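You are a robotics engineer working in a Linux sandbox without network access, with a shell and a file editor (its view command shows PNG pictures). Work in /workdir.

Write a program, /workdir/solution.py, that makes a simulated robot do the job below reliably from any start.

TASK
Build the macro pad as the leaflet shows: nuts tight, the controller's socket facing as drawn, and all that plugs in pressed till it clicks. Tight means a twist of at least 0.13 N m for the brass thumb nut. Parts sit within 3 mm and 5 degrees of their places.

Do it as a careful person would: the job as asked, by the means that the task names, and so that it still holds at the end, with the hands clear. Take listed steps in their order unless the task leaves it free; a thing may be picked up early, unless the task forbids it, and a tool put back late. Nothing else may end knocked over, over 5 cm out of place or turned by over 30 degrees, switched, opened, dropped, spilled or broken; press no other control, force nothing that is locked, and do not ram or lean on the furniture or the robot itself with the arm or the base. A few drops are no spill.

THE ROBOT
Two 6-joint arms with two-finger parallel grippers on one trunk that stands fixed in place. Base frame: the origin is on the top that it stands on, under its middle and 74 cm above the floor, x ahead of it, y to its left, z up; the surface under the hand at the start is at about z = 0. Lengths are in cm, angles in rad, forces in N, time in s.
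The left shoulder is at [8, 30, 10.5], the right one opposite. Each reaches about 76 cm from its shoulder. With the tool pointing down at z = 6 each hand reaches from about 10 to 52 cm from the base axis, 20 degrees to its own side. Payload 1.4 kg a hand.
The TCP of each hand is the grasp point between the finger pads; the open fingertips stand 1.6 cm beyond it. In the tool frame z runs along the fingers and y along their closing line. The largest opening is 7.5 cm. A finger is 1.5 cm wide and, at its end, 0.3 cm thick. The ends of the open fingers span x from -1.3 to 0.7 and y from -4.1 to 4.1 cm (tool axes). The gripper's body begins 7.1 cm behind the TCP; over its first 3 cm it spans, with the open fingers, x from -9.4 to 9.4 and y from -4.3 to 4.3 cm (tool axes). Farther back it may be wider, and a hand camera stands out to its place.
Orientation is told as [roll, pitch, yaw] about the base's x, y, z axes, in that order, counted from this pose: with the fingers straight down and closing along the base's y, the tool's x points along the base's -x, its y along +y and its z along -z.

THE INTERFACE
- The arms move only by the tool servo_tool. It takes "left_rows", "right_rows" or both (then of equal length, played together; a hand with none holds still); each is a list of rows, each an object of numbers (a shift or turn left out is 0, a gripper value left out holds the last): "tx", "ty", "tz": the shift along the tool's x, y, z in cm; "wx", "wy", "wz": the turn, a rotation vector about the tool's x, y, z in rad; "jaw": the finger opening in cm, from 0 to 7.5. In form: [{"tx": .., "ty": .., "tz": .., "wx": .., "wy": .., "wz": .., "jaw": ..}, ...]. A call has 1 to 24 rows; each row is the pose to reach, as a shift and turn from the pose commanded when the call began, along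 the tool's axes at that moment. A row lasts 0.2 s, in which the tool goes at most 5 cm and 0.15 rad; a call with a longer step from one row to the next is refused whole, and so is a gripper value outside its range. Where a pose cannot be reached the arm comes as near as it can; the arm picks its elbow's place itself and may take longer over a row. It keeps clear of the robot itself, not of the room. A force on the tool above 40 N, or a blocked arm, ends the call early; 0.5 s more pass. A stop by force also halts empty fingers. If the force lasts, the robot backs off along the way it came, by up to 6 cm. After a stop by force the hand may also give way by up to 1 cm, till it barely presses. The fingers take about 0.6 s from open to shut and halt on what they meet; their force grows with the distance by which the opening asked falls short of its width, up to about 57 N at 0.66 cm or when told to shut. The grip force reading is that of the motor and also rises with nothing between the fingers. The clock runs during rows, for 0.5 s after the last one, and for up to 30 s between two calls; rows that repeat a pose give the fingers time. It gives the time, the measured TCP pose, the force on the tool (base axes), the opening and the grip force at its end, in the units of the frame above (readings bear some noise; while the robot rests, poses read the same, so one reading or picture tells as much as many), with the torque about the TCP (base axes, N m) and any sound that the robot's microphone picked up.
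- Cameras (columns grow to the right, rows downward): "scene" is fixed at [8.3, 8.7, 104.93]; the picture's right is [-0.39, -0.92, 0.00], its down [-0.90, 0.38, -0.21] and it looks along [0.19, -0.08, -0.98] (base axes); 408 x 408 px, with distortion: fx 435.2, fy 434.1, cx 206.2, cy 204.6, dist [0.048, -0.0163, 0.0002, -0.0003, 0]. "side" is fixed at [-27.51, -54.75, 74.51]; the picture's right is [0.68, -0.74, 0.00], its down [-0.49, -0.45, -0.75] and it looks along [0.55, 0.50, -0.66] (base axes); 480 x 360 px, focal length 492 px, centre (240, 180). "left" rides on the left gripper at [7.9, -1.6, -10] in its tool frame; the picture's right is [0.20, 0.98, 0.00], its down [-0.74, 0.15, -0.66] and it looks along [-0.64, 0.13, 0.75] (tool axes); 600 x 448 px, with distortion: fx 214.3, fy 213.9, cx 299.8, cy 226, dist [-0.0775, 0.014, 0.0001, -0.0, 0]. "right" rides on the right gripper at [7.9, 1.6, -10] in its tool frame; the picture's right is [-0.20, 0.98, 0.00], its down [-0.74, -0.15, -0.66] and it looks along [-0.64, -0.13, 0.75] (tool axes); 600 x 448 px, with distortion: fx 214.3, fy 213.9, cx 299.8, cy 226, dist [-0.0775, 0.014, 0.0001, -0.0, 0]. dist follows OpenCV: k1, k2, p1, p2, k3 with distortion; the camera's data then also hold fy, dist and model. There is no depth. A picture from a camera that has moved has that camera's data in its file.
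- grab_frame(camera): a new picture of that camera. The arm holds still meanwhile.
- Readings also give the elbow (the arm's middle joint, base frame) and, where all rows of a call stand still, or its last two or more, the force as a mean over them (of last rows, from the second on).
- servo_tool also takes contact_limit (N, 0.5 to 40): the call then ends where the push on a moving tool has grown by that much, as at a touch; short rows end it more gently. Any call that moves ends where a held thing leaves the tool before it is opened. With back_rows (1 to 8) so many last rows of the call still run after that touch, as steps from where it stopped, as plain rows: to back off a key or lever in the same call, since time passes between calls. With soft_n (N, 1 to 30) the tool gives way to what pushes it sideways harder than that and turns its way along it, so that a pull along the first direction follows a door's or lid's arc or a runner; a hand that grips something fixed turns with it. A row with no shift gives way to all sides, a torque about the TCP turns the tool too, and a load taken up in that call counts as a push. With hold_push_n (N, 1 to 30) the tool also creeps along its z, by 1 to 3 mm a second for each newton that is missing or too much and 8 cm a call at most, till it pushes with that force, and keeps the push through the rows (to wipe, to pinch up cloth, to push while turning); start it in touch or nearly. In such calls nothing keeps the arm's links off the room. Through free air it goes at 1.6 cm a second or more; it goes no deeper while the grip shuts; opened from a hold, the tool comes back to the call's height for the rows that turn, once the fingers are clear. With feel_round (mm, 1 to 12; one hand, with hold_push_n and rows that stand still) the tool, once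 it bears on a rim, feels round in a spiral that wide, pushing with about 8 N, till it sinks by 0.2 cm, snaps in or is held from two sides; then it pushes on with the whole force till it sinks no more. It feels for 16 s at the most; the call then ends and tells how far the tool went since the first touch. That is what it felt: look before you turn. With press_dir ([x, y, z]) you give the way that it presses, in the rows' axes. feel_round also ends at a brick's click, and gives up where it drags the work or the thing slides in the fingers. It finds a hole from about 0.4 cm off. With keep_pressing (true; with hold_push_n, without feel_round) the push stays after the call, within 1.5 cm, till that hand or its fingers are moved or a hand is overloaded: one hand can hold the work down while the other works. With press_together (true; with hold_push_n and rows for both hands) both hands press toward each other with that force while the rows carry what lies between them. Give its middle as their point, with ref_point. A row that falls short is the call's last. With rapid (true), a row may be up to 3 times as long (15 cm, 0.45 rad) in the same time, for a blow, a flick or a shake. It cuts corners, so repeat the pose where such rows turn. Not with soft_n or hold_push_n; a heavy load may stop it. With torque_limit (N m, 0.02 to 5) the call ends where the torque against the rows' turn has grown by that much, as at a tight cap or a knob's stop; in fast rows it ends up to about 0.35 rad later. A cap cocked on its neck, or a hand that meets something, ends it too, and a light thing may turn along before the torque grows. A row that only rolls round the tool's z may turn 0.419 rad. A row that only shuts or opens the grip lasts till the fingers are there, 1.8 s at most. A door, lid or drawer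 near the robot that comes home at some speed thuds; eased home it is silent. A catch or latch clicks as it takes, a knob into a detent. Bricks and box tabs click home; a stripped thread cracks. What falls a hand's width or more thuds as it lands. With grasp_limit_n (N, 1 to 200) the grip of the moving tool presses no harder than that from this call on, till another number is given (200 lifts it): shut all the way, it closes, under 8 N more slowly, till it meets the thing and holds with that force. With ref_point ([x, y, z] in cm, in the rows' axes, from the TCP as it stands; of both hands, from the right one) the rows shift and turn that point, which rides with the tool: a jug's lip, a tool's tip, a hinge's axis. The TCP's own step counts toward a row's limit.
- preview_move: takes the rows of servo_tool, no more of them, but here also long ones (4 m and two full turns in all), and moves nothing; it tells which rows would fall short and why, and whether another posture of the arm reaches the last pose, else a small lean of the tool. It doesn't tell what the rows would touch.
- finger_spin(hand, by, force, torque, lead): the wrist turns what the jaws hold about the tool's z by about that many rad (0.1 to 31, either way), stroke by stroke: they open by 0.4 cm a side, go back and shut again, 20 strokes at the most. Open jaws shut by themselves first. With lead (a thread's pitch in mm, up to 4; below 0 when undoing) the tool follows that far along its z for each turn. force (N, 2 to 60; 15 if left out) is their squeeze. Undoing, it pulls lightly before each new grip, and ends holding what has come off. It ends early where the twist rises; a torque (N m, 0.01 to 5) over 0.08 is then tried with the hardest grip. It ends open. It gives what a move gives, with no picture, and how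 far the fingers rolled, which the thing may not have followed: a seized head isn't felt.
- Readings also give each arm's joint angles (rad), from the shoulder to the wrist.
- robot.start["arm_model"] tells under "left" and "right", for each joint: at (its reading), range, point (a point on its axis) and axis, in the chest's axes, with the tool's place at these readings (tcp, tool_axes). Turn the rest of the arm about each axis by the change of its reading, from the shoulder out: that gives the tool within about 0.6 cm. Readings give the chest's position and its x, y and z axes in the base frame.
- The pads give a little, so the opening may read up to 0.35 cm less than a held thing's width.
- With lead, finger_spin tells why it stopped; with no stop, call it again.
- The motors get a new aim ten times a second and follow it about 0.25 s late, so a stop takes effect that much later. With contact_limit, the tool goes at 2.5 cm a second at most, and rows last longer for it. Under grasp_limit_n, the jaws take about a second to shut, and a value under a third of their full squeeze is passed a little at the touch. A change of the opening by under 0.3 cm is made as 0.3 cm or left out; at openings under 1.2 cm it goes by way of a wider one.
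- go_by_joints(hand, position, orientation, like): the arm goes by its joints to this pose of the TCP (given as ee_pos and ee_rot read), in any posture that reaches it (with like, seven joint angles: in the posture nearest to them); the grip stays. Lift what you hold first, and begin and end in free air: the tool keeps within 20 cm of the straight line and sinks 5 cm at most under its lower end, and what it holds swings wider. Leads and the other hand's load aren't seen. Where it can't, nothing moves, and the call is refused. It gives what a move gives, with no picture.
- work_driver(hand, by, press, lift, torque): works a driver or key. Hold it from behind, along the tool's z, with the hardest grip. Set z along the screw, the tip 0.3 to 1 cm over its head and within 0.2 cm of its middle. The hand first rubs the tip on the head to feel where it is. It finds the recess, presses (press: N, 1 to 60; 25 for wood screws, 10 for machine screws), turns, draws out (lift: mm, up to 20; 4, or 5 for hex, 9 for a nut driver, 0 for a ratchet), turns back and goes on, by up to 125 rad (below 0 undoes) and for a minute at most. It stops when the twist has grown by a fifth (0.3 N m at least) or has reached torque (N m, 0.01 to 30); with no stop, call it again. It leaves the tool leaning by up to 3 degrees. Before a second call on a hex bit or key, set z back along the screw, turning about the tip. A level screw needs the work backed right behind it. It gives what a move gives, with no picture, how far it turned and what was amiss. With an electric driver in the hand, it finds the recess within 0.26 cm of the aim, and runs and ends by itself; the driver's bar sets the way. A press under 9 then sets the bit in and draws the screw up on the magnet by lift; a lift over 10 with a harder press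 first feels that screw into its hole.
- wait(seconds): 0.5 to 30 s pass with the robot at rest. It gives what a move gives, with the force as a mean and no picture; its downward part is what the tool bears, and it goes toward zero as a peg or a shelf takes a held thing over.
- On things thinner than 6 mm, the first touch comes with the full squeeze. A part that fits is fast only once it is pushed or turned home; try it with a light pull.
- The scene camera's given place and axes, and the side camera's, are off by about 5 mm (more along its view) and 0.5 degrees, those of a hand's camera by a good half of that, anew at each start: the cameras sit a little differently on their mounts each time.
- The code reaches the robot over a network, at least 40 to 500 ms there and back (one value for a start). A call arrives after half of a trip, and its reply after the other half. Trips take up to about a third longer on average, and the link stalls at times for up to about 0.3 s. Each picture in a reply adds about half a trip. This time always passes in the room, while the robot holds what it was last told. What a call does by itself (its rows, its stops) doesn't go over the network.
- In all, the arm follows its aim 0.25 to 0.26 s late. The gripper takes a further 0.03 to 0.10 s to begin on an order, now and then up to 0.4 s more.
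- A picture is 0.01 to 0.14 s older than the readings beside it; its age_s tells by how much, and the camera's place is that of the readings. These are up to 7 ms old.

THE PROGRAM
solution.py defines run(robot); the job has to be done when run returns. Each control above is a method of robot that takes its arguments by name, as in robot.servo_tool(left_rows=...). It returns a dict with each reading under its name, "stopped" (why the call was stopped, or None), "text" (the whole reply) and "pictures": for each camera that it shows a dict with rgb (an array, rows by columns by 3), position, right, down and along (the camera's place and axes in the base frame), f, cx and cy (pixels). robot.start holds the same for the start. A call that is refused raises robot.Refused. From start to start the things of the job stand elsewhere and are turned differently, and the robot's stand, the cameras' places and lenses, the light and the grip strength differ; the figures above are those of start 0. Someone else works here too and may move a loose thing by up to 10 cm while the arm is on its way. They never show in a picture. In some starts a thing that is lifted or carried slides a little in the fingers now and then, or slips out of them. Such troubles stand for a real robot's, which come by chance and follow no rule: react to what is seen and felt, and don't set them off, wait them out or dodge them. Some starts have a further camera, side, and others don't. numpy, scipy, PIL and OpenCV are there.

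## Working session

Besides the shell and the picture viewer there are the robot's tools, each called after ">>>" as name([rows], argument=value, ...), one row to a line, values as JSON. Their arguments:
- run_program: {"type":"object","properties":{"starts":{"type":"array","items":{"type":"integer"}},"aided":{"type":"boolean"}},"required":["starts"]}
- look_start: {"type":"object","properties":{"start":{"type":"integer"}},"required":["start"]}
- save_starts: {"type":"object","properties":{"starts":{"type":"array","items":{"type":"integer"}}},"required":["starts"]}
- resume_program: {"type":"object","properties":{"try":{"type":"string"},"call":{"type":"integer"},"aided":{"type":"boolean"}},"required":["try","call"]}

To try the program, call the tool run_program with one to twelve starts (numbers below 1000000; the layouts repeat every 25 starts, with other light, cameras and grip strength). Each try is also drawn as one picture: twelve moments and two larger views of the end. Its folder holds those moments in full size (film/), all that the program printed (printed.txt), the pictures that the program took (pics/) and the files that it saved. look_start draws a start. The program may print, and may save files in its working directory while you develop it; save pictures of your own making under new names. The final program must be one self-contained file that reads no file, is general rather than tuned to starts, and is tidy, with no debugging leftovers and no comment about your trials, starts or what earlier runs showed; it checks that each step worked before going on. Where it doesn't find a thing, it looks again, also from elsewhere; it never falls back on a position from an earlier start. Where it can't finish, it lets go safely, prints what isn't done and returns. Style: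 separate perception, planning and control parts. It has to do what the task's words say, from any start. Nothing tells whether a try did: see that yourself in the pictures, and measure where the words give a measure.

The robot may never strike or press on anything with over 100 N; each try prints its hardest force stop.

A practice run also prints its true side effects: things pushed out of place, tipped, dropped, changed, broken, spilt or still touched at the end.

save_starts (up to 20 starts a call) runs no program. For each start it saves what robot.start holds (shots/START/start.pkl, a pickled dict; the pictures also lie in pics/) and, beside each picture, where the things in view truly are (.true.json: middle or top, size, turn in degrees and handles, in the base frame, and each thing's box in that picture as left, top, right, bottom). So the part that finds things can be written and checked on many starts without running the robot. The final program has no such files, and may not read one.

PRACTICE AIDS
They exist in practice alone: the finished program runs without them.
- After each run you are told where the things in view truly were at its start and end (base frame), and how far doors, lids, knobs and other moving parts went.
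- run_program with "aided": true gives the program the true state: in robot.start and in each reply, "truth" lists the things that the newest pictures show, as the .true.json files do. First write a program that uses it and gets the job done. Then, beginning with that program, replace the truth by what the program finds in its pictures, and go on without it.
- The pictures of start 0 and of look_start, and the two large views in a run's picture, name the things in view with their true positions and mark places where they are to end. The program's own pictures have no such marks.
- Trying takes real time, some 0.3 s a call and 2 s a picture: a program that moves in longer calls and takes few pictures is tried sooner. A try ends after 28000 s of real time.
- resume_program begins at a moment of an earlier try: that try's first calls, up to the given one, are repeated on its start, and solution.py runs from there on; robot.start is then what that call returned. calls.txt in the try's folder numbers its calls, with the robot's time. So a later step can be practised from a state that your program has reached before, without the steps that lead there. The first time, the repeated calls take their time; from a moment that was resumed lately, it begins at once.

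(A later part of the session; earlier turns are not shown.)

```bash
cd /workdir; cat src/65_handler.py
```

```text
# ================================================================ control: finding, taking and carrying

GENTLE = 7.0     # N with which the fingers first meet a small part
AWKWARD = 4.3    # the cost of a move beyond which a plate is rather shoved to a better place
LEEWAY = 0.7     # by which a hand may stray toward its arm's foot
HOVER = 6.5      # the grasp point's height for a close look at a small part
DROOP = 0.003    # how far a hand sinks as its fingers shut, for each cm of its reach


class Handler:
    """Finds things, takes them and puts them down."""

    def __init__(self, robot):
        self.right, self.left = self.arms = Arm(robot, "right"), Arm(robot, "left")
        self.right.other, self.left.other = self.left, self.right
        self.scene = Scene([arm.body for arm in self.arms])
        self.room = Room(self.scene)
        self.planner = Planner(self.room, [arm.body for arm in self.arms], self.permits)
        self.first_views = [arm.view_of(robot.start["pictures"][arm.side]) for arm in self.arms]
        self.lens = self.first_views[0].lens
        self.tours = itertools.count()
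        self.misses = collections.Counter()      # thing: how often in a row the fingers have failed to get it

    def arm_with(self, body):
        return next(arm for arm in self.arms if arm.body is body)

    def travel(self, arm, goal, jaw=None):
        way = route(self.room, arm.body, arm.hand, goal, max(arm.opening, jaw or 0), arm.load, arm.other.balls())
        if way is None:
            raise NoWay("there is no clear way")
        arm.follow(way, jaw, stride=2.4 if isinstance(arm.thing, Part) else 4.2)

    def park(self, arm):
        hand = self.room.parking(arm.body)
        if arm.miss(hand) > 4:
            self.travel(arm, hand, WIDE_OPEN)

    def look(self, arm):
        """A new view, from which the scene and the pose of what the hand holds are brought up to date."""
        view = arm.look()
        if arm.thing:
            seen = in_hand(view, arm.thing, view.hand @ arm.held)
            view.shows_load = seen is not None
            if view.shows_load:
                arm.held = inverse(view.hand) @ seen
            view.mask_solid(carry(view.hand @ arm.held, arm.thing.corners))
        self.scene.add(view)
        return view

    def tour(self, look, near=None, views=()):
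        """Views of the kit's part of the table, or of what is near a place, taken with both hands in turn."""
        survey, views = Survey(self.room, self.lens, next(self.tours), near), list(views)
        for view in views:
            survey.add(view)
        for arm, most in ((self.left, 5), (self.right, 11)):
            if survey.concerns(arm.body):
                if arm is self.right or not views:
                    self.park(arm.other)
                for _ in range(most):
                    way = survey.next_way(arm.body, arm.hand, arm.other.balls())
                    if way is None:
                        break
                    arm.follow(way, WIDE_OPEN)
                    views.append(look(arm))
                    survey.add(views[-1])
        return views

    def survey(self):
        """The first look round, which also calibrates the arms."""
        def look(arm):
            views.append(arm.look())
            self.scene.table_end = table_end(views) + doubt
            return views[-1]

        views, doubt = list(self.first_views), 2.5
        self.scene.table_end = table_end(views) + doubt
        self.scene.calibrate(self.tour(look, views=views))

    def locate(self, thing):
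        """A thing's pose; if that is not known, the thing is sought, first near where it was."""
        scene, near = self.scene, self.scene.last_seen.get(thing)
        if scene.whereabouts(thing) is None and near is not None:
            scene.search(thing, scene.views[-1:], near)
            if scene.whereabouts(thing) is None:
                scene.search(thing, self.tour(self.look, near), near)
        if scene.whereabouts(thing) is None:
            scene.search(thing, self.tour(self.look), None)
        if scene.whereabouts(thing) is None:
            raise Trouble(f"the {thing.name} is not to be seen")
        return scene.whereabouts(thing)

    def way_to(self, move):
        """The way to where a hand looks at a thing before it takes it; None if none is clear."""
        arm, opening = self.arm_with(move.body), move.grasp.first.opening
        self.park(arm.other)
        hover = self.room.above(arm.body, move.grasp.over(move.frame, 3.5), CRUISE if move.thing in LAYERS else HOVER, opening)
        return route(self.room, arm.body, arm.hand, hover, max(arm.opening, opening), others=arm.other.balls())

    def permits(self, move):
        """Whether a hand has a way to a move's grasp that the robot's own check lets pass with some leeway."""
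        arm, way = self.arm_with(move.body), self.way_to(move)
        if way is not None and abs(arm.opening - move.grasp.first.opening) > 0.6:
            arm.set_jaw(move.grasp.first.opening)
        descent = move.grasp.descent(move.frame)
        closer = shifted(*LEEWAY * unit(arm.body.chain.foot - descent[-1][:2, 3])) @ descent[-1]
        return way is not None and arm.may_follow(descent + [closer], way)

    def inspect(self, arm, thing, frame):
        """A thing's pose as the hand over it sees it, or None.  Glare may hide a part, so it is then viewed from round about."""
        seen, hover = self.scene.confirm(thing, frame, self.look(arm)), arm.hand
        for shift in disc(4.0, 0)[::8]:
            if seen is not None or thing in LAYERS or any(distance(find.frame, frame) < 11 for find in self.scene.finds_of(thing.whole)):
                break
            if self.room.clearance(arm.body, shifted(*shift) @ hover, arm.opening) > 1.0:
                arm.follow([shifted(*shift) @ hover])
                seen = self.scene.confirm(thing, frame, self.look(arm))
                arm.follow([hover])
        return seen

    def shut(self, arm, thing):
        if thing not in LAYERS:
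            arm.set_jaw(0, grasp_limit_n=GENTLE)
        arm.set_jaw(0, grasp_limit_n=arm.grasp.force)

    def correct_depth(self, arm, part, height):
        """Grips a part anew till the hand has the height that leaves the fingers room at its seat."""
        for _ in range(3):
            if part in SWITCHES.values() and arm.opening > arm.grasp.width + 0.06:      # they are on its flange
                height = max(height, arm.hand[2, 3] + 0.17)
            elif arm.opening < arm.grasp.width - 0.25:                                  # they are above its body
                height = min(height, arm.hand[2, 3] - 0.2)
            rise = height - arm.hand[2, 3]
            if abs(rise) < 0.12:
                break
            arm.set_jaw(arm.grasp.opening)
            arm.nudge([(0, 0, rise)])
            self.shut(arm, part)

    def close_on(self, arm, thing, frame, grasp, rise):
        """Brings the open fingers down round a thing from a little above it and shuts them; gives its pose in the hand."""
        hand, near = grasp.over(frame), grasp.over(frame, rise)
        arm.follow([near], stride=2.0)
        arm.settle(near, 0.1)
        if arm.miss(near) > 0.5:
            raise Trouble(f"the hand does not get to the {thing.name}")
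        if abs(arm.opening - grasp.opening) > 0.3:
            arm.set_jaw(grasp.opening)
        arm.grasp, exact = grasp, thing in PARTS and grasp.fitting and grasp.force == HARDEST and not grasp.touching
        aim = shifted(z=exact * DROOP * norm(hand[:2, 3] - arm.body.chain.foot)) @ hand
        arm.follow([aim], stride=0.7)
        for allowed in (1.0, 0.45, 0.45, 0.19)[:3 + exact]:
            if arm.hand[2, 3] > aim[2, 3] + allowed:
                raise Trouble(f"something beside the {thing.name} is in the fingers' way")
            arm.settle(aim, 0.12 if grasp.touching else 0.09, tries=1)
        if grasp.touching:
            arm.press(2)
        self.shut(arm, thing)
        if exact and arm.opening > 0.2:
            self.correct_depth(arm, thing, hand[2, 3])
        if not arm.grips():
            raise Trouble(f"the fingers have missed the {thing.name}")
        held = inverse(grasp.hand)
        held[[0, 2], 3] = (inverse(arm.hand) @ frame)[[0, 2], 3]
        return held

    def take(self, move):
        """Takes a thing as a move says; gives the arm, or None if the thing is not as the move supposed."""
        arm, grasp, thing, frame = self.arm_with(move.body), move.grasp, move.thing, move.frame
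        way, planned = self.way_to(move), grasp.over(frame)
        self.planner.tried.append(planned)
        if way is not None:
            arm.follow(way, grasp.first.opening)
            frame = self.inspect(arm, thing, frame)
        if frame is None:
            return None
        if way is None or not arm.may_follow(grasp.descent(frame)):
            self.planner.barred += [(arm.body, planned), (arm.body, grasp.over(frame))]
            return None
        self.scene.unsteady.add(thing.whole)
        self.misses[thing] += 1
        arm.grasp = grasp.first
        arm.follow(grasp.descent(frame)[:1], stride=2.5)
        held = self.close_on(arm, thing, frame, grasp.first, 1.4)
        if grasp.first is not grasp:
            frame = levelled(arm.hand @ held, frame[2, 3])
            arm.set_jaw(grasp.first.opening, grasp_limit_n=HARDEST)
            held = self.close_on(arm, thing, frame, grasp, 0.7)
        arm.thing, arm.held, self.misses[thing] = thing, held, 0
        self.scene.lose(thing, frame)
        arm.follow([shifted(*height * frame[:3, :3] @ grasp.way) @ arm.hand for height in (0.6, 1.6, 3.4)], stride=1.0)
        self.look(arm)
        return arm

    def let_go(self, arm, widest=WIDE_OPEN):
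        """Opens the fingers and draws the hand back the way it came."""
        grasp, arm.thing = arm.grasp, None
        if arm.opening < grasp.opening - 0.1 or arm.squeeze > 3:
            arm.set_jaw(min(max(grasp.opening, arm.opening + 0.5), widest), grasp_limit_n=HARDEST)
        arm.grasp, clear = None, arm.hand @ shifted(z=-2.8) if grasp.slanting else shifted(z=2.5) @ arm.hand
        arm.follow([clear, self.room.above(arm.body, clear, HOVER, arm.opening)], stride=2.0)

    def put_down(self, arm, place):
        thing, hand = arm.thing, place @ inverse(arm.held)
        self.planner.shunned.append(hand)
        self.travel(arm, shifted(z=3.5) @ hand)
        arm.settle(shifted(z=1.6) @ hand, 0.3, 9.0)
        arm.follow([shifted(z=0.3) @ hand], stride=0.7)
        arm.press(2)
        self.planner.shunned.pop()
        self.scene.expect(thing, levelled(arm.hand @ arm.held, place[2, 3]))
        self.let_go(arm)
        self.look(arm)

    def put_aside(self, thing, move):
        if move is None:
            raise Trouble(f"there is no way to move the {thing.name}")
        arm = self.take(move)
        if arm:
            self.put_down(arm, move.target)

    def shove(self, plate, frame, shove):
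        """Frees a plate that has fallen where the fingers can't get round it."""
        arm = self.arm_with(shove.body)
        self.park(arm.other)
        self.travel(arm, self.room.above(arm.body, shove.hands[-1], CRUISE, 0.0), 0.0)
        frame = self.inspect(arm, plate, frame)
        shove = frame is not None and self.planner.shove(plate, frame, [arm.body])
        if shove:
            self.planner.tried.append(shove.hands[0])
            self.travel(arm, shifted(z=3.5) @ shove.hands[0])
            self.scene.lose(plate, frame)
            self.misses[plate] = 0
            arm.follow(shove.hands, stride=0.8)
            arm.press(2)
            arm.drag(shove.drag, 2)
            arm.follow([shifted(z=2.5) @ arm.hand, self.room.above(arm.body, arm.hand, CRUISE, 0.0)], WIDE_OPEN, stride=2.0)
            self.look(arm)

    def uncover(self, thing):
        """A thing's pose, once it is upright and no loose plate lies on it."""
        for _ in range(6):
            frame, hindrance = self.locate(thing), self.scene.hindrance(thing)
            if hindrance is None:
                return frame
            frame = self.uncover(hindrance) if thing in LAYERS else frame
            self.put_aside(hindrance, self.planner.clearing(hindrance, frame))
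        raise Trouble(f"the {thing.name} is not free to be taken")

    def fetch(self, thing, landings):
        """Takes a thing so that it can go to one of its landings, by way of the table if need be; gives arm and landing."""
        for turn in range(8):
            frame = self.uncover(thing)
            move, final = self.planner.next_move(thing, frame, landings)
            disturbed = thing in LAYERS and (thing in self.scene.last_seen or self.misses[thing] > 1)
            awkward = disturbed and (move is None or move.cost + self.misses[thing] > AWKWARD + 0.5 * turn)
            shove = awkward and self.planner.shove(thing, frame, self.planner.bodies)
            arm = self.shove(thing, frame, shove) if shove else self.take(move) if final else self.put_aside(thing, move)
            if arm:
                return arm, move.target
        raise Trouble(f"the {thing.name} could not be taken")

    def bring_out(self, part):
        """Moves a small part away from an arm's foot if it lies close by one."""
        for _ in range(4):
            finds = [find for find in self.scene.sure_finds(part) if self.planner.foot_distance(find.frame) < CRAMPED]
            move = finds and self.planner.outward(finds[0].part, finds[0].frame)
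            if not move:
                break
            self.put_aside(part, move)
            self.locate(part)

    def recover(self):
        """Leaves both hands empty and clear of the table, whatever they were doing."""
        for arm in self.arms:
            if arm.stuck and arm.hand[2, 3] > 5.5:
                arm.swing(self.room.parking(arm.body))
            if arm.thing and arm.grips():
                hold = copy.copy(arm.grasp)
                hold.hand = inverse(arm.held)
                move = self.planner.onto_table([Move(0, arm.body, hold, arm.thing, arm.hand @ arm.held, None)], anywhere)
                self.put_down(arm, move.target if move else self.scene.last_seen[arm.thing.whole])
            elif arm.grasp:
                if arm.thing:
                    self.scene.last_seen[arm.thing.whole] = arm.hand @ arm.held
                self.let_go(arm)
                self.look(arm)
```

```bash
cd /workdir; cat src/55_grasps.py
```

```text
# ================================================================ planning: grasps

HARDEST = 200.0
PLATE_GRIP = 15.0
PLATE_BITE = 0.5          # how far the fingertips reach past the middle of a plate's edge, if the table lets them
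STEEP = 0.45              # the most that a hand rolls to take a plate that leans on something
NUT_OPENING = 3.2
ALONG, ACROSS = (0.0, math.pi), (math.pi / 2, -math.pi / 2)      # the hand's yaws at which its fingers close along v, along u
PITCHES = (0.0, -0.2, 0.2, -0.4, 0.4, -0.55, 0.55, -0.7, 0.7)
ROLLS = (-0.2, 0.2, -0.3, 0.3, -0.38, 0.38)

# For fitting a part: how high over its foot the fingertips end, and the hand's yaws that leave the fingers room on the pad.
FITTING = {NUT: (0.4, ()), KNOB: (0.5, ALONG), CONTROLLER: (0.8, ACROSS), DISPLAY: (0.42, ALONG),
           **{part: (0.84, ALONG) for part in SWITCHES.values()}, **{part: (0.35, ALONG) for part in CAPS.values()}}


class Grasp:
    """A way to hold a thing."""

    def __init__(self, tips, yaw, pitch, width, gap, cost, force=HARDEST, fitting=True, touching=False, first=None, play=0.0, roll=0.0):
        sideways = flat_pose(*tips, yaw) @ pose(rotation([roll, 0, 0]))
        self.hand = sideways @ tool_pose([0, 0, 0], 0, pitch) @ shifted(z=-FINGERTIP)      # in the thing's frame
        self.yaw, self.cost, self.force = yaw, cost + 3 * abs(pitch) + 5 * abs(roll), force
        self.width, self.opening = width, width + gap
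        self.play = play              # how much narrower the thing gets if it turns between the fingers
        self.fitting = fitting        # whether the thing can be built in as it is held
        self.touching = touching      # whether the fingertips are set on something before they shut
        self.first = first or self    # a wider grasp that first squares the thing up between the fingers
        self.way = self.hand[:3, 2] / self.hand[2, 2]      # along which the hand comes and goes, for each cm of height
        self.righting = None          # how a toppled thing is turned before it is put down

    @property
    def slanting(self):
        return norm(self.way[:2]) > 0.1

    def put(self, place):
        """The pose in which the thing is put down at a place."""
        return place if self.righting is None else place @ self.righting

    def over(self, frame, height=0.0):
        """The hand's pose at a thing with this pose, or on its way there."""
        return frame @ shifted(*height * self.way) @ self.hand

    def descent(self, frame):
        return [self.first.over(frame, height) for height in (2.6, 1.4, 0)]

    def sweep(self):
        """Points in the hand's frame that the fingers' ends take up as they come down open and shut, and the gripper's heel."""
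        across = (self.width / 2 + 0.35, self.opening / 2 + 0.1, self.opening / 2 + 0.45)
        along = ((-0.6, 1.4), (0, 1.4), (0.65, 1.4), (-1.2, 0.7), (0.7, 0.7), (-2.4, -0.7), (-0.8, -0.7), (0.7, -0.7), (-3.3, -1.8))
        heel = [(-9.5, y, -5.4) for y in (-4.3, -1.4, 1.4, 4.3)]
        return np.array([(x, side * y, z) for x, z in along for y in across for side in (-1, 1)] + heel)


def leaning_tips(yaw, pitch, spot=(0, 0)):
    """Where the fingertips of a leaning hand end to hold a small part at a spot: clear of the table, and a little past it."""
    return np.r_[spot + 0.6 * tool_pose([0, 0, 0], yaw, pitch)[:2, 2], 0.3 + 0.55 * abs(pitch)]


def fingertips(opening):
    return np.vstack([finger_corners(opening, side)[:4] for side in (-1, 1)])


def plate_grasps(plate, frame, floor):
    """Ways to take a plate: by its long edges, and the circuit board also by its encoder.

    The floor tells how high what lies under the plate is at some points.
    """
    grasps, heavy, lean = [], plate is BASE, math.asin(frame[2, 1])
    for yaw, pitch, u, roll in itertools.product(ALONG, PITCHES, (0, -1, 1) if heavy else (0, -1.6, 1.6, -3.2, 3.2, -4.8, 4.8),
                                                 (0, -lean) if 0.1 < abs(lean) < STEEP and not heavy else (0,)):
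        tips = (PLATE_BITE + HALF_WIDTH * abs(math.sin(roll))) * tool_pose([0, 0, 0], yaw, pitch)[:3, 2]
        grasps.append(Grasp(tips, yaw, pitch, 2 * HALF_WIDTH * math.cos(roll) - 0.05, 1.25, (1.0 if heavy else 0.3) * abs(u) + 8 * abs(roll),
                            HARDEST if heavy else PLATE_GRIP))
        upright = pose(rotation([roll, 0, 0]), [u, 0, -plate.thickness / 2])
        grasps[-1].hand, grasps[-1].way = upright @ grasps[-1].hand, upright[:3, 2]
    tips = np.array([[carry(frame @ grasp.hand, fingertips(opening)) for opening in (grasp.opening, grasp.width)] for grasp in grasps])
    for grasp, (opened, shut) in zip(grasps, (tips[..., 2] - floor(tips)).min(-1)):
        rise = max(-opened, -shut, 0)
        grasp.hand = shifted(*rise * grasp.way / (frame[2, :3] @ grasp.way)) @ grasp.hand
        grasp.touching = opened + rise < 0.15
        grasp.cost += (2 if grasp.touching else 9) * rise + 4 * (rise > PLATE_BITE + 0.05)
    if plate is BOARD and abs(lean) < STEEP:
        grasps += [Grasp([KNOB_U, 0, 0.17 + 0.4 * abs(pitch)], yaw, pitch, 1.15, 1.2, 0.8)
                   for yaw in ALONG + ACROSS for pitch in (0, -0.2, 0.2, -0.4)]
    return grasps


def toppled_grasps(form):
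    """Ways to take a toppled part.  To right it, the hand leans one way as it takes it and the other way as it puts it down."""
    body = next(carry(form.lie, solid) for solid, paint in form.solids if paint == OWN)
    middle, (length, width) = (body.min(0) + body.max(0)) / 2, 2 * form.half_sizes - 0.12
    sides = [(yaw, [middle[0], 0], width, 0.0) for yaw in ALONG] + [(yaw, [0, 0], length, 0.6) for yaw in ACROSS if form.whole is not DISPLAY]
    grasps = [Grasp(leaning_tips(yaw, pitch, spot), yaw, pitch, span, 1.1, 2 * play, fitting=False, play=play)
              for yaw, spot, span, play in sides for pitch in PITCHES]
    for yaw, extra in itertools.product(ALONG, (0, 0.12, -0.12, 0.25, -0.25)):
        lean = form.roll / 2 + extra
        tips = middle - 0.2 * np.array([math.sin(lean), 0, math.cos(lean)])
        tips[2] = max(tips[2], 0.15 + 0.6 * math.sin(lean))
        grasps.append(Grasp(tips, yaw, lean * math.cos(yaw), width, 1.1, 6 * abs(extra) - 3 * lean, fitting=False))
        grasps[-1].righting = form.righting
    return grasps


@functools.cache
def part_grasps(part, cramped):
    """Ways to take a small part: upright ones with which it can be fitted, and any with which it can be moved.

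    In a cramped place the hand may also lean sideways.
    """
    if part not in PARTS:
        return toppled_grasps(part)
    grasps, tips = [], [0, 0, FITTING[part][0]]
    for yaw in ALONG + ACROSS if part.turns else np.arange(-11, 13) * math.pi / 12:
        width = 2 * part.half_sizes[0 if yaw in ACROSS else 1] - 0.12
        tippy = part is DISPLAY and yaw in ACROSS      # it stands on a narrow plug, and a push from the side topples it
        if part is CONTROLLER and yaw in ACROSS:       # by the header on its board
            grasps.append(Grasp(tips, yaw, 0, 0.89, 0.5, 0, touching=True, first=Grasp([0, 0, 0.35], yaw, 0, width, 1.0, 0, PLATE_GRIP)))
        elif part is not CONTROLLER and not tippy:
            flange = 0.09 * (part in SWITCHES.values())      # a switch is held above it
            grasps.append(Grasp(tips, yaw, 0, width - flange, 1.0 + flange, 0))
        sides = [(yaw, width - 0.07, 4.0, 0) if tippy else (yaw, width, 0.3 * width, 0)]
        if part.turns == 4:                            # or askew, even by two corners
            sides += [(yaw + skew, share * width, 1.0 + abs(skew), (share - 1) * width)
                      for skew, share in ((0.35, 1.25), (-0.35, 1.25), (math.pi / 4, 1.38))]
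        grasps += [Grasp(leaning_tips(turn, pitch), turn, pitch, span, 1.1, cost, fitting=False, play=play)
                   for turn, span, cost, play in sides for pitch in PITCHES]
        for pitch, roll in itertools.product((0, 0.2, 0.4, 0.55), ROLLS if cramped and not tippy else ()):
            height = 0.15 + 0.55 * pitch + 1.7 * abs(roll)
            if height + abs(roll) < part.top - 0.05:
                grasps.append(Grasp([0, 0, height], yaw, pitch, width + 0.1, 1.0, 1.0, fitting=False, play=0.1, roll=roll))
    return grasps


# ================================================================ planning: moves

BRUSH = 0.45        # by which the balls that stand for an arm are larger than it is
CRAMPED = 11.0      # from an arm's foot, within which a hand may have to lean out to take something

Move = collections.namedtuple("Move", "cost body grasp thing frame target")
Shove = collections.namedtuple("Shove", "cost body hands drag")


def any_landing(body, grasp):
    return [(0.0, None)]


def upright_landing(body, grasp):
    return [(0.0, None)] * (grasp.righting is not None)


def anywhere(place):
    return True


class Planner:
    """Chooses the arm, the grasp and the place for each move.

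    Where a thing may go is given as its landings: a function of an arm's body and a grasp that lists (cost, pose).
    """

    def __init__(self, room, bodies, permits):
        self.room, self.scene, self.bodies = room, room.scene, bodies
        self.permits = permits      # asks the robot whether it lets a hand get to a move's grasp
        self.tried = []             # poses in which a hand has gone for something
        self.barred = []            # arms' bodies, each with a pose that its hand has no way to
        self.shunned = []           # poses in which a hand could not put something down

    def foot_distance(self, frame):
        return min(norm(frame[:2, 3] - body.chain.foot) for body in self.bodies)

    def others(self):
        """For each arm's body, the balls of the other arm as it waits."""
        postures = {body: body.posture(self.room.parking(body), 0) for body in self.bodies}
        return {body: np.vstack([other.arm_balls(postures[other]), other.hand_balls(postures[other])])
                for body, other in zip(self.bodies, self.bodies[::-1])}

    def strain(self, body, hand, opening, load=NO_LOAD, way=UP):
        """The cost of working with the hand in this pose and of coming there; infinite where that can't be done."""
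        gap, higher = self.room.clearance(body, hand, opening, load, self.others[body]), shifted(*3.5 * way) @ hand
        if gap > -BRUSH:
            gap = min(gap, self.room.clearance(body, higher, opening, load, self.others[body]))
        if gap <= -BRUSH:
            return math.inf
        slack = min(body.slack(body.posture(place, 0)).min() for place in (hand, higher))
        return 1.5 * max(1.5 - gap, 0) + 6 * (gap < 0) + 4 * max(0.2 - slack, 0) if slack > 0.04 else math.inf

    def obstruction(self, thing, frame, grasps):
        """For each grasp on a thing at this pose, the cost of what is or may be in the fingers' way."""
        points = np.array([carry(frame @ grasp.hand, grasp.sweep()) for grasp in grasps])
        struck = np.maximum(points[..., 2], 0) < self.scene.heights(points, 0.15, (thing,))
        unsure = (points[..., 2] < 1.8) & ~self.scene.vacant(points)
        strange = unsure & (points[..., 2] < STICK_TOP + 0.1) & self.scene.occupied(points, thing, frame)
        return 0.05 * unsure.sum(1) + 0.35 * strange.sum(1) + 3.0 * struck.any(1) + 0.5 * struck.sum(1)

    def repetition(self, hand):
        """The cost of going for something as a hand has before: with the fingers at the same spots, or in the same pose."""
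        near = [old for old in self.tried if distance(hand, old) < 0.8 and abs(hand[:3, 1] @ old[:3, 1]) > 0.9]
        return sum(0.8 + 0.8 * (norm(turn_vector(inverse(hand) @ old)) < 0.15) for old in near)

    def moves(self, thing, frame, landings):
        """All the ways to take a thing at this pose to one of its landings."""
        def floor(points):
            tops = self.scene.heights(points, 0.1, (thing,) + PARTS)
            return tops * (tops < points[..., 2] + PLATE_BITE + 0.3)

        cramped = self.foot_distance(frame) < CRAMPED
        for grasp in plate_grasps(thing, frame, floor) if thing in LAYERS else part_grasps(thing, cramped):
            for body in self.bodies:
                if body.posture(frame @ grasp.hand) is not None:
                    cost, target = min(landings(body, grasp), key=lambda landing: landing[0], default=(math.inf, None))
                    if cost < math.inf:
                        cost += grasp.cost + self.strain(body, frame @ grasp.first.hand, grasp.first.opening, way=frame[:3, :3] @ grasp.way)
                    if cost < math.inf:
                        yield Move(cost, body, grasp, thing, frame, target)

    def allowed(self, move):
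        """Whether a move's grasp is not barred; close to the robot, the robot is asked."""
        hand = move.grasp.over(move.frame)
        if any(body is move.body and norm(twist_of(inverse(old) @ hand) * [1, 1, 1, 8, 8, 8]) < 0.7 for body, old in self.barred):
            return False
        if min(self.foot_distance(hand), norm(hand[:2, 3])) < 17 and not self.permits(move):
            self.barred.append((move.body, hand))
            return False
        return True

    def ranked(self, thing, frame, landings, each=1):
        """The safest of those moves that are allowed, so many for each arm at most, the very safest first."""
        moves, best = list(self.moves(thing, frame, landings)), []
        if moves:
            costs = self.obstruction(thing, frame, [move.grasp.first for move in moves])
            costs += [self.repetition(frame @ move.grasp.hand) for move in moves]
            moves = sorted((move._replace(cost=move.cost + cost) for move, cost in zip(moves, costs)), key=lambda move: move.cost)
        for move in moves:
            if best and (each == 1 or move.cost > best[0].cost + 2.5):
                break
            if sum(other.body is move.body for other in best) < each and self.allowed(move):
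                best.append(move)
        return best

    def viewpoints(self, body, lens, opening, thing, held, hand):
        """Poses near one over the pad from which the camera sees the pad past the plate in the hand, the best first."""
        plate, pad, load = self.scene.top, self.scene.pad, carry_balls(held, thing.balls)
        points = carry(self.scene.marks[plate].frame, plate.points)
        sides = ((plate.normals[:, 1] > 0.9, 25), (plate.normals[:, 1] < -0.9, 25), (np.abs(plate.normals[:, 0]) > 0.9, 8))
        free = cv2.erode(beside_gripper(lens, body, opening, carry(held, thing.corners)), np.ones((17, 17)), borderValue=0)
        back, options = pad[:3, 0] * np.sign(pad[:3, 0] @ hand[:3, 0]), []
        for along, across in itertools.product((2.5, 5.0, 0.0), (6.5, -6.5, 8.0, -8.0, 5.0, -5.0)):
            spot = raised(body, shifted(*along * back + across * pad[:3, 1]) @ hand, 7.5)
            gap, camera = self.room.clearance(body, spot, opening, load, self.others[body]), spot @ body.camera_in_hand()
            if gap > 0 and carry(spot, load[:, :3])[:, 2].min() > PAD_TOP + 0.8:
                shown = sample(free, lens.project(carry(inverse(camera), points)), cv2.INTER_NEAREST, cv2.BORDER_CONSTANT)
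                worth = shown * np.minimum(level_sharpness(lens, camera, points) / 10, 1) ** 2
                options.append((sum(min(worth[side].sum() / enough, 1) for side, enough in sides)
                                + 0.3 * min(gap, 1.5) - 0.03 * distance(spot, hand), spot))
        return [spot for _, spot in sorted(options, key=lambda option: -option[0])]

    def stack_landings(self, plate, pad):
        """A plate's poses on the stack, in the pad's frame."""
        def landings(body, grasp):
            for turn in (np.eye(4), HALF_TURN)[:plate.turns]:
                target = shifted(z=LAYER_TOP[plate]) @ turn
                hand = pad @ target @ grasp.hand
                cost = self.strain(body, shifted(z=0.7) @ hand, grasp.opening)
                if cost < math.inf:
                    points = carry(shifted(z=0.4) @ hand, grasp.sweep())
                    yield cost + 3.0 * (points[:, 2] < self.scene.heights(points, 0.15, (plate, self.scene.top, BASE))).any(), target
        return landings

    def stroke(self, body, seat, pad):
        """The least and the greatest yaw between which a hand can turn a nut."""
        place = carry(pad, seat.place + [0, 0, 0.5 + FINGERTIP])
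        away = place[:2] - body.chain.foot
        yaws = math.atan2(away[1], away[0]) + np.arange(-1.95, 2.0, 0.15)
        easy = [self.strain(body, tool_pose(place, yaw), NUT_OPENING) < 1.4 for yaw in yaws]
        runs = [[yaw for yaw, _ in run] for good, run in itertools.groupby(zip(yaws, easy), lambda pair: pair[1]) if good]
        run = max(runs, key=len, default=[0.0])
        spare = max(run[-1] - run[0] - 2.9, 0) / 2
        return run[0] + spare, run[-1] - spare

    def approaches(self, body, seat, pad):
        """The yaws on the pad at which a hand can serve a seat, each with its cost."""
        if seat.part is NUT:
            low, high = self.stroke(body, seat, pad)
            return [(4 / (high - low) - 1.3, high - yaw_of(pad))] if high - low > 1.4 else []
        tips = seat.place + [0, 0, FITTING[seat.part][0] + FINGERTIP]
        costs = [(self.strain(body, pad @ tool_pose(tips, yaw), 3.5), yaw) for yaw in FITTING[seat.part][1]]
        return [(cost + 0.3 * (yaw != 0), yaw) for cost, yaw in costs if cost < math.inf]

    def seat_landings(self, seat, pad):
        """A small part's poses in its seat, in the pad's frame."""
        approaches, turns = {body: self.approaches(body, seat, pad) for body in self.bodies}, seat.part.turns

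        def landings(body, grasp):
            return [(cost, flat_pose(*seat.place, yaw - grasp.yaw)) for cost, yaw in approaches[body]
                    if grasp.fitting and (turns == 0 or abs(wrapped(yaw - grasp.yaw, 2 * math.pi / turns)) < 0.1)]
        return landings

    def crowds(self, pad):
        """Whether a pad that stands here is where a hand has to lean out to take a part from beside its arm's foot."""
        offsets = [(frame, frame[:2, 3] - body.chain.foot) for thing, frame in self.scene.things() if thing in PARTS for body in self.bodies]
        return any(over(BASE, pad, frame[:3, 3] + np.r_[9 * unit(away), 0], 7.5)[0] for frame, away in offsets if norm(away) < CRAMPED - 1.2)

    def hardship(self, pad, enough=math.inf):
        """The cost of the worst of the work on a pad that stands here, or of the first that costs enough."""
        worst = 2.0 * (self.crowds(pad) or min(body.foot_gap(carry(pad, BASE.points)).min() for body in self.bodies) < 5.5)
        for seat in NUT_SEATS + [PLUG_SEATS[i] for i in (0, 2, 5, -1)]:
            if worst < enough:
                costs = [cost for body in self.bodies for cost, _ in self.approaches(body, seat, pad)]
                worst = max(worst, min(costs, default=math.inf))
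        return worst

    def pad_on(self, base):
        """The pad's frame on a base at this pose, turned the way that is less work."""
        def work(pad):
            jobs = [(plate, self.stack_landings(plate, pad)) for plate in (BOARD, SWITCH_PLATE)]
            jobs.append((CONTROLLER, self.seat_landings(PLUG_SEATS[0], pad)))
            known = [(thing, self.scene.whereabouts(thing), landings) for thing, landings in jobs]
            return self.hardship(pad) + sum(min([move.cost for move in self.moves(*job)] + [4.0 if job[0] in LAYERS else 1.5])
                                            for job in known if job[1] is not None)
        return min((levelled(base, 0), levelled(base, 0) @ HALF_TURN), key=work)

    def free_places(self, thing, frame, margin):
        """Poses on the table with bare table all round, the handiest first."""
        grid = Grid(1.0, (0, 48), (self.scene.table_end, self.scene.kit_end))
        points = grid.points(0.7)
        free = self.scene.vacant(points) | over(thing, frame, points, 1.0)[0] & (frame[2, 3] < thing.rest + 0.3)
        free = (free & (self.scene.heights(points, 0.5, (thing,) if thing in LAYERS else ()) == 0)).astype(np.uint8)
        reach = np.min([np.abs(np.linalg.norm(points[..., :2] - body.chain.foot, axis=-1) - 28) for body in self.bodies], 0)
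        costs = 0.05 * np.maximum(reach - 5, 0) + 0.04 * np.linalg.norm(points[..., :2] - frame[:2, 3], axis=-1)
        costs += 0.15 * np.maximum(18 - np.hypot(grid.x, grid.y), 0) + 0.1 * np.maximum(self.scene.table_end + 12 - grid.y, 0)
        window, places = Grid(1.0, (-13, 14), (-13, 14)).points(0), []
        for turn in np.arange(-11, 13) * math.pi / 12 if thing in LAYERS else np.arange(-5, 7) * math.pi / 6:
            yaw = yaw_of(frame) + turn
            footprint = over(thing, flat_pose(yaw=yaw), window, margin)[0].astype(np.uint8)
            cells = np.argwhere(cv2.erode(free, footprint, borderValue=0))
            places += [(costs[i, j] + 0.1 * abs(turn), i, j, yaw) for i, j in cells if thing in LAYERS or i % 2 == j % 2 == 0]
        return [flat_pose(grid.x[i, j], grid.y[i, j], thing.rest, yaw) for _, i, j, yaw in sorted(places)]

    def shelves(self, thing):
        """A plate's poses on top of the loose plates that are needed after it."""
        later = LAYERS[LAYERS.index(thing) + 1:] if thing in LAYERS[1:] else ()
        return [mark.frame @ shifted(z=thing.thickness) @ turn for plate, mark in self.scene.marks.items() for turn in (np.eye(4), HALF_TURN)
                if plate in later and not plate.fittings and tilt_of(mark.frame) < 0.03 and self.scene.lying_on(plate) is None]

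    def onto_table(self, holds, useful):
        """The first of these moves of a thing that can end on a free place of the table that is useful; None if none can."""
        thing, frame = holds[0].thing, holds[0].frame
        roomy, tight = (self.free_places(thing, frame, margin) for margin in ((1.6, 1.0) if thing in LAYERS else (2.6, 1.8)))
        useless = np.full((1, 4, 4), math.inf)
        for most, places in ((1.0, roomy), (1.0, tight), (1.0, self.shelves(thing)), (2.2, roomy + tight)):
            for place in places:
                if (np.abs(useless - place) < [0.2, 0.2, 0.2, 1.5]).all((1, 2)).any():
                    continue
                for move in holds:
                    hand, load = move.grasp.put(place) @ move.grasp.hand, carry_balls(inverse(move.grasp.hand), thing.balls)
                    if all(distance(hand, old) > 5 for old in self.shunned) and self.strain(move.body, hand, move.grasp.opening, load) < most:
                        if useful(place):
                            return move._replace(target=move.grasp.put(place))
                        useless = np.vstack([useless, [place]])
                        break
        return None

    def aside(self, thing, frame, useful, landings=any_landing):
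        """A move that puts a thing on a free place of the table that is useful; None if there is none."""
        holds = self.ranked(thing, frame, landings, 2)
        return self.onto_table(holds, useful) if holds else None

    def leads_to(self, thing, landings):
        """Tells of a place whether a thing can be taken from there straight to one of its landings."""
        return lambda place: any(move.cost < 1.5 for move in self.moves(thing, place, landings))

    def inward(self, thing, frame):
        """A move that brings a thing nearer to where both hands reach; None if there is none."""
        return self.aside(thing, frame, lambda place: abs(place[1, 3]) < abs(frame[1, 3]) - 4 and 18 < place[0, 3] < 36)

    def next_move(self, thing, frame, landings):
        """The next move on a thing's way to one of its landings, and whether it is the last."""
        moves = self.ranked(thing, frame, landings)
        if moves and moves[0].cost < 3.2:
            return moves[0], True
        relay = self.aside(thing, frame, self.leads_to(thing, landings))
        if moves and (relay is None or relay.cost + 1.5 > moves[0].cost):
            return moves[0], True
        return relay or self.inward(thing, frame), False

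    def clearing(self, thing, frame):
        """A move that gets a plate out of the way, or a toppled part nearer to standing upright; None if there is none."""
        if thing not in LAYERS:
            return self.aside(thing, frame, anywhere, upright_landing) or self.aside(thing, frame, self.leads_to(thing, upright_landing))
        handy = self.scene.top and self.aside(thing, frame, self.leads_to(thing, self.stack_landings(thing, self.scene.pad)))
        return handy or self.aside(thing, frame, anywhere)

    def shove(self, plate, frame, bodies):
        """How shut fingers free a plate that leans on something or lies hard by it; None if none of these arms can do that.

        They push its upper edge off what it leans on, are set on it and drag it away.
        """
        def crossing(side):
            away = -side * unit(frame[:3, 1] * [1, 1, 0])
            line = carry(frame, [0, side * HALF_WIDTH, 0]) + np.outer(np.arange(-7, 20) / 4, away)
            return line, self.scene.heights(line, 1.2, (plate,) + PARTS), away

        line, tops, away = max(map(crossing, (-1, 1)), key=lambda way: way[0][0, 2] + way[1][:7].max())
        end = 11 + np.argmin(tops[11:])
        low, edge = tops[:end + 1].max() + 0.3, frame[2, 3] + HALF_WIDTH * abs(frame[2, 1])
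        spots = [(*line[0, :2], low), (*line[end, :2], low)] if edge > low + 0.3 else [(*line[end, :2], edge + 0.5)]
        drag, shoves = away * (5.4 if plate in (SPACER, TOP_FRAME) else 2.0), []
        for body, yaw, pitch in itertools.product(bodies, ALONG, PITCHES):
            hands = [tool_pose(spot, yaw_of(frame) + yaw, pitch) @ shifted(z=-FINGERTIP) for spot in spots]
            cost = max(self.strain(body, hand, 0.0) for hand in (hands[0], shifted(*drag - UP * spots[-1][2]) @ hands[-1]))
            shoves.append(Shove(cost + 3 * abs(pitch) + self.repetition(hands[0]), body, hands, drag))
        return min((shove for shove in shoves if shove.cost < math.inf), key=lambda shove: shove.cost, default=None)

    def outward(self, part, frame):
        """A move that takes a small part away from an arm's foot; None if there is none."""
        return self.aside(part, frame, lambda place: self.foot_distance(place) > CRAMPED + 6)

    def resiting(self, base):
        """A move that brings the base to where the hands can work better; None if it had best stay."""
        def hardship(place):
            return min(self.hardship(levelled(place, 0) @ turn) for turn in (np.eye(4), HALF_TURN))

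        here = hardship(base) if tilt_of(base) < 0.035 and base[2, 3] < BASE.rest + 0.3 else math.inf
        if here < 1.5:
            return None
        move = self.aside(BASE, base, lambda place: self.hardship(levelled(place, 0), 0.8) < 0.8)
        return move if move or here < math.inf else self.aside(BASE, base, lambda place: hardship(place) < math.inf)


class SeatSearch:
    """Where a seat may be, given the places at which the part has dipped before and those at which it has not sunk."""

    def __init__(self, middle, dips):
        span = np.arange(-0.7, 0.71, 0.03)
        self.places = np.stack(np.meshgrid(span, span), -1) + middle
        guesses = [(middle, 0.08), (middle, 0.18)] + [(dip, 0.07) for dip in dips]
        self.chance = sum(np.exp(-((self.places - place) ** 2).sum(-1) / (2 * spread ** 2)) / spread ** 2 for place, spread in guesses)

    def missed(self, place):
        self.chance *= 1 - 0.85 * np.exp(-(np.linalg.norm(self.places - place, axis=-1) / 0.1) ** 4)

    def best(self):
        return self.places.reshape(-1, 2)[cv2.GaussianBlur(self.chance, (0, 0), 2.5).argmax()]
```

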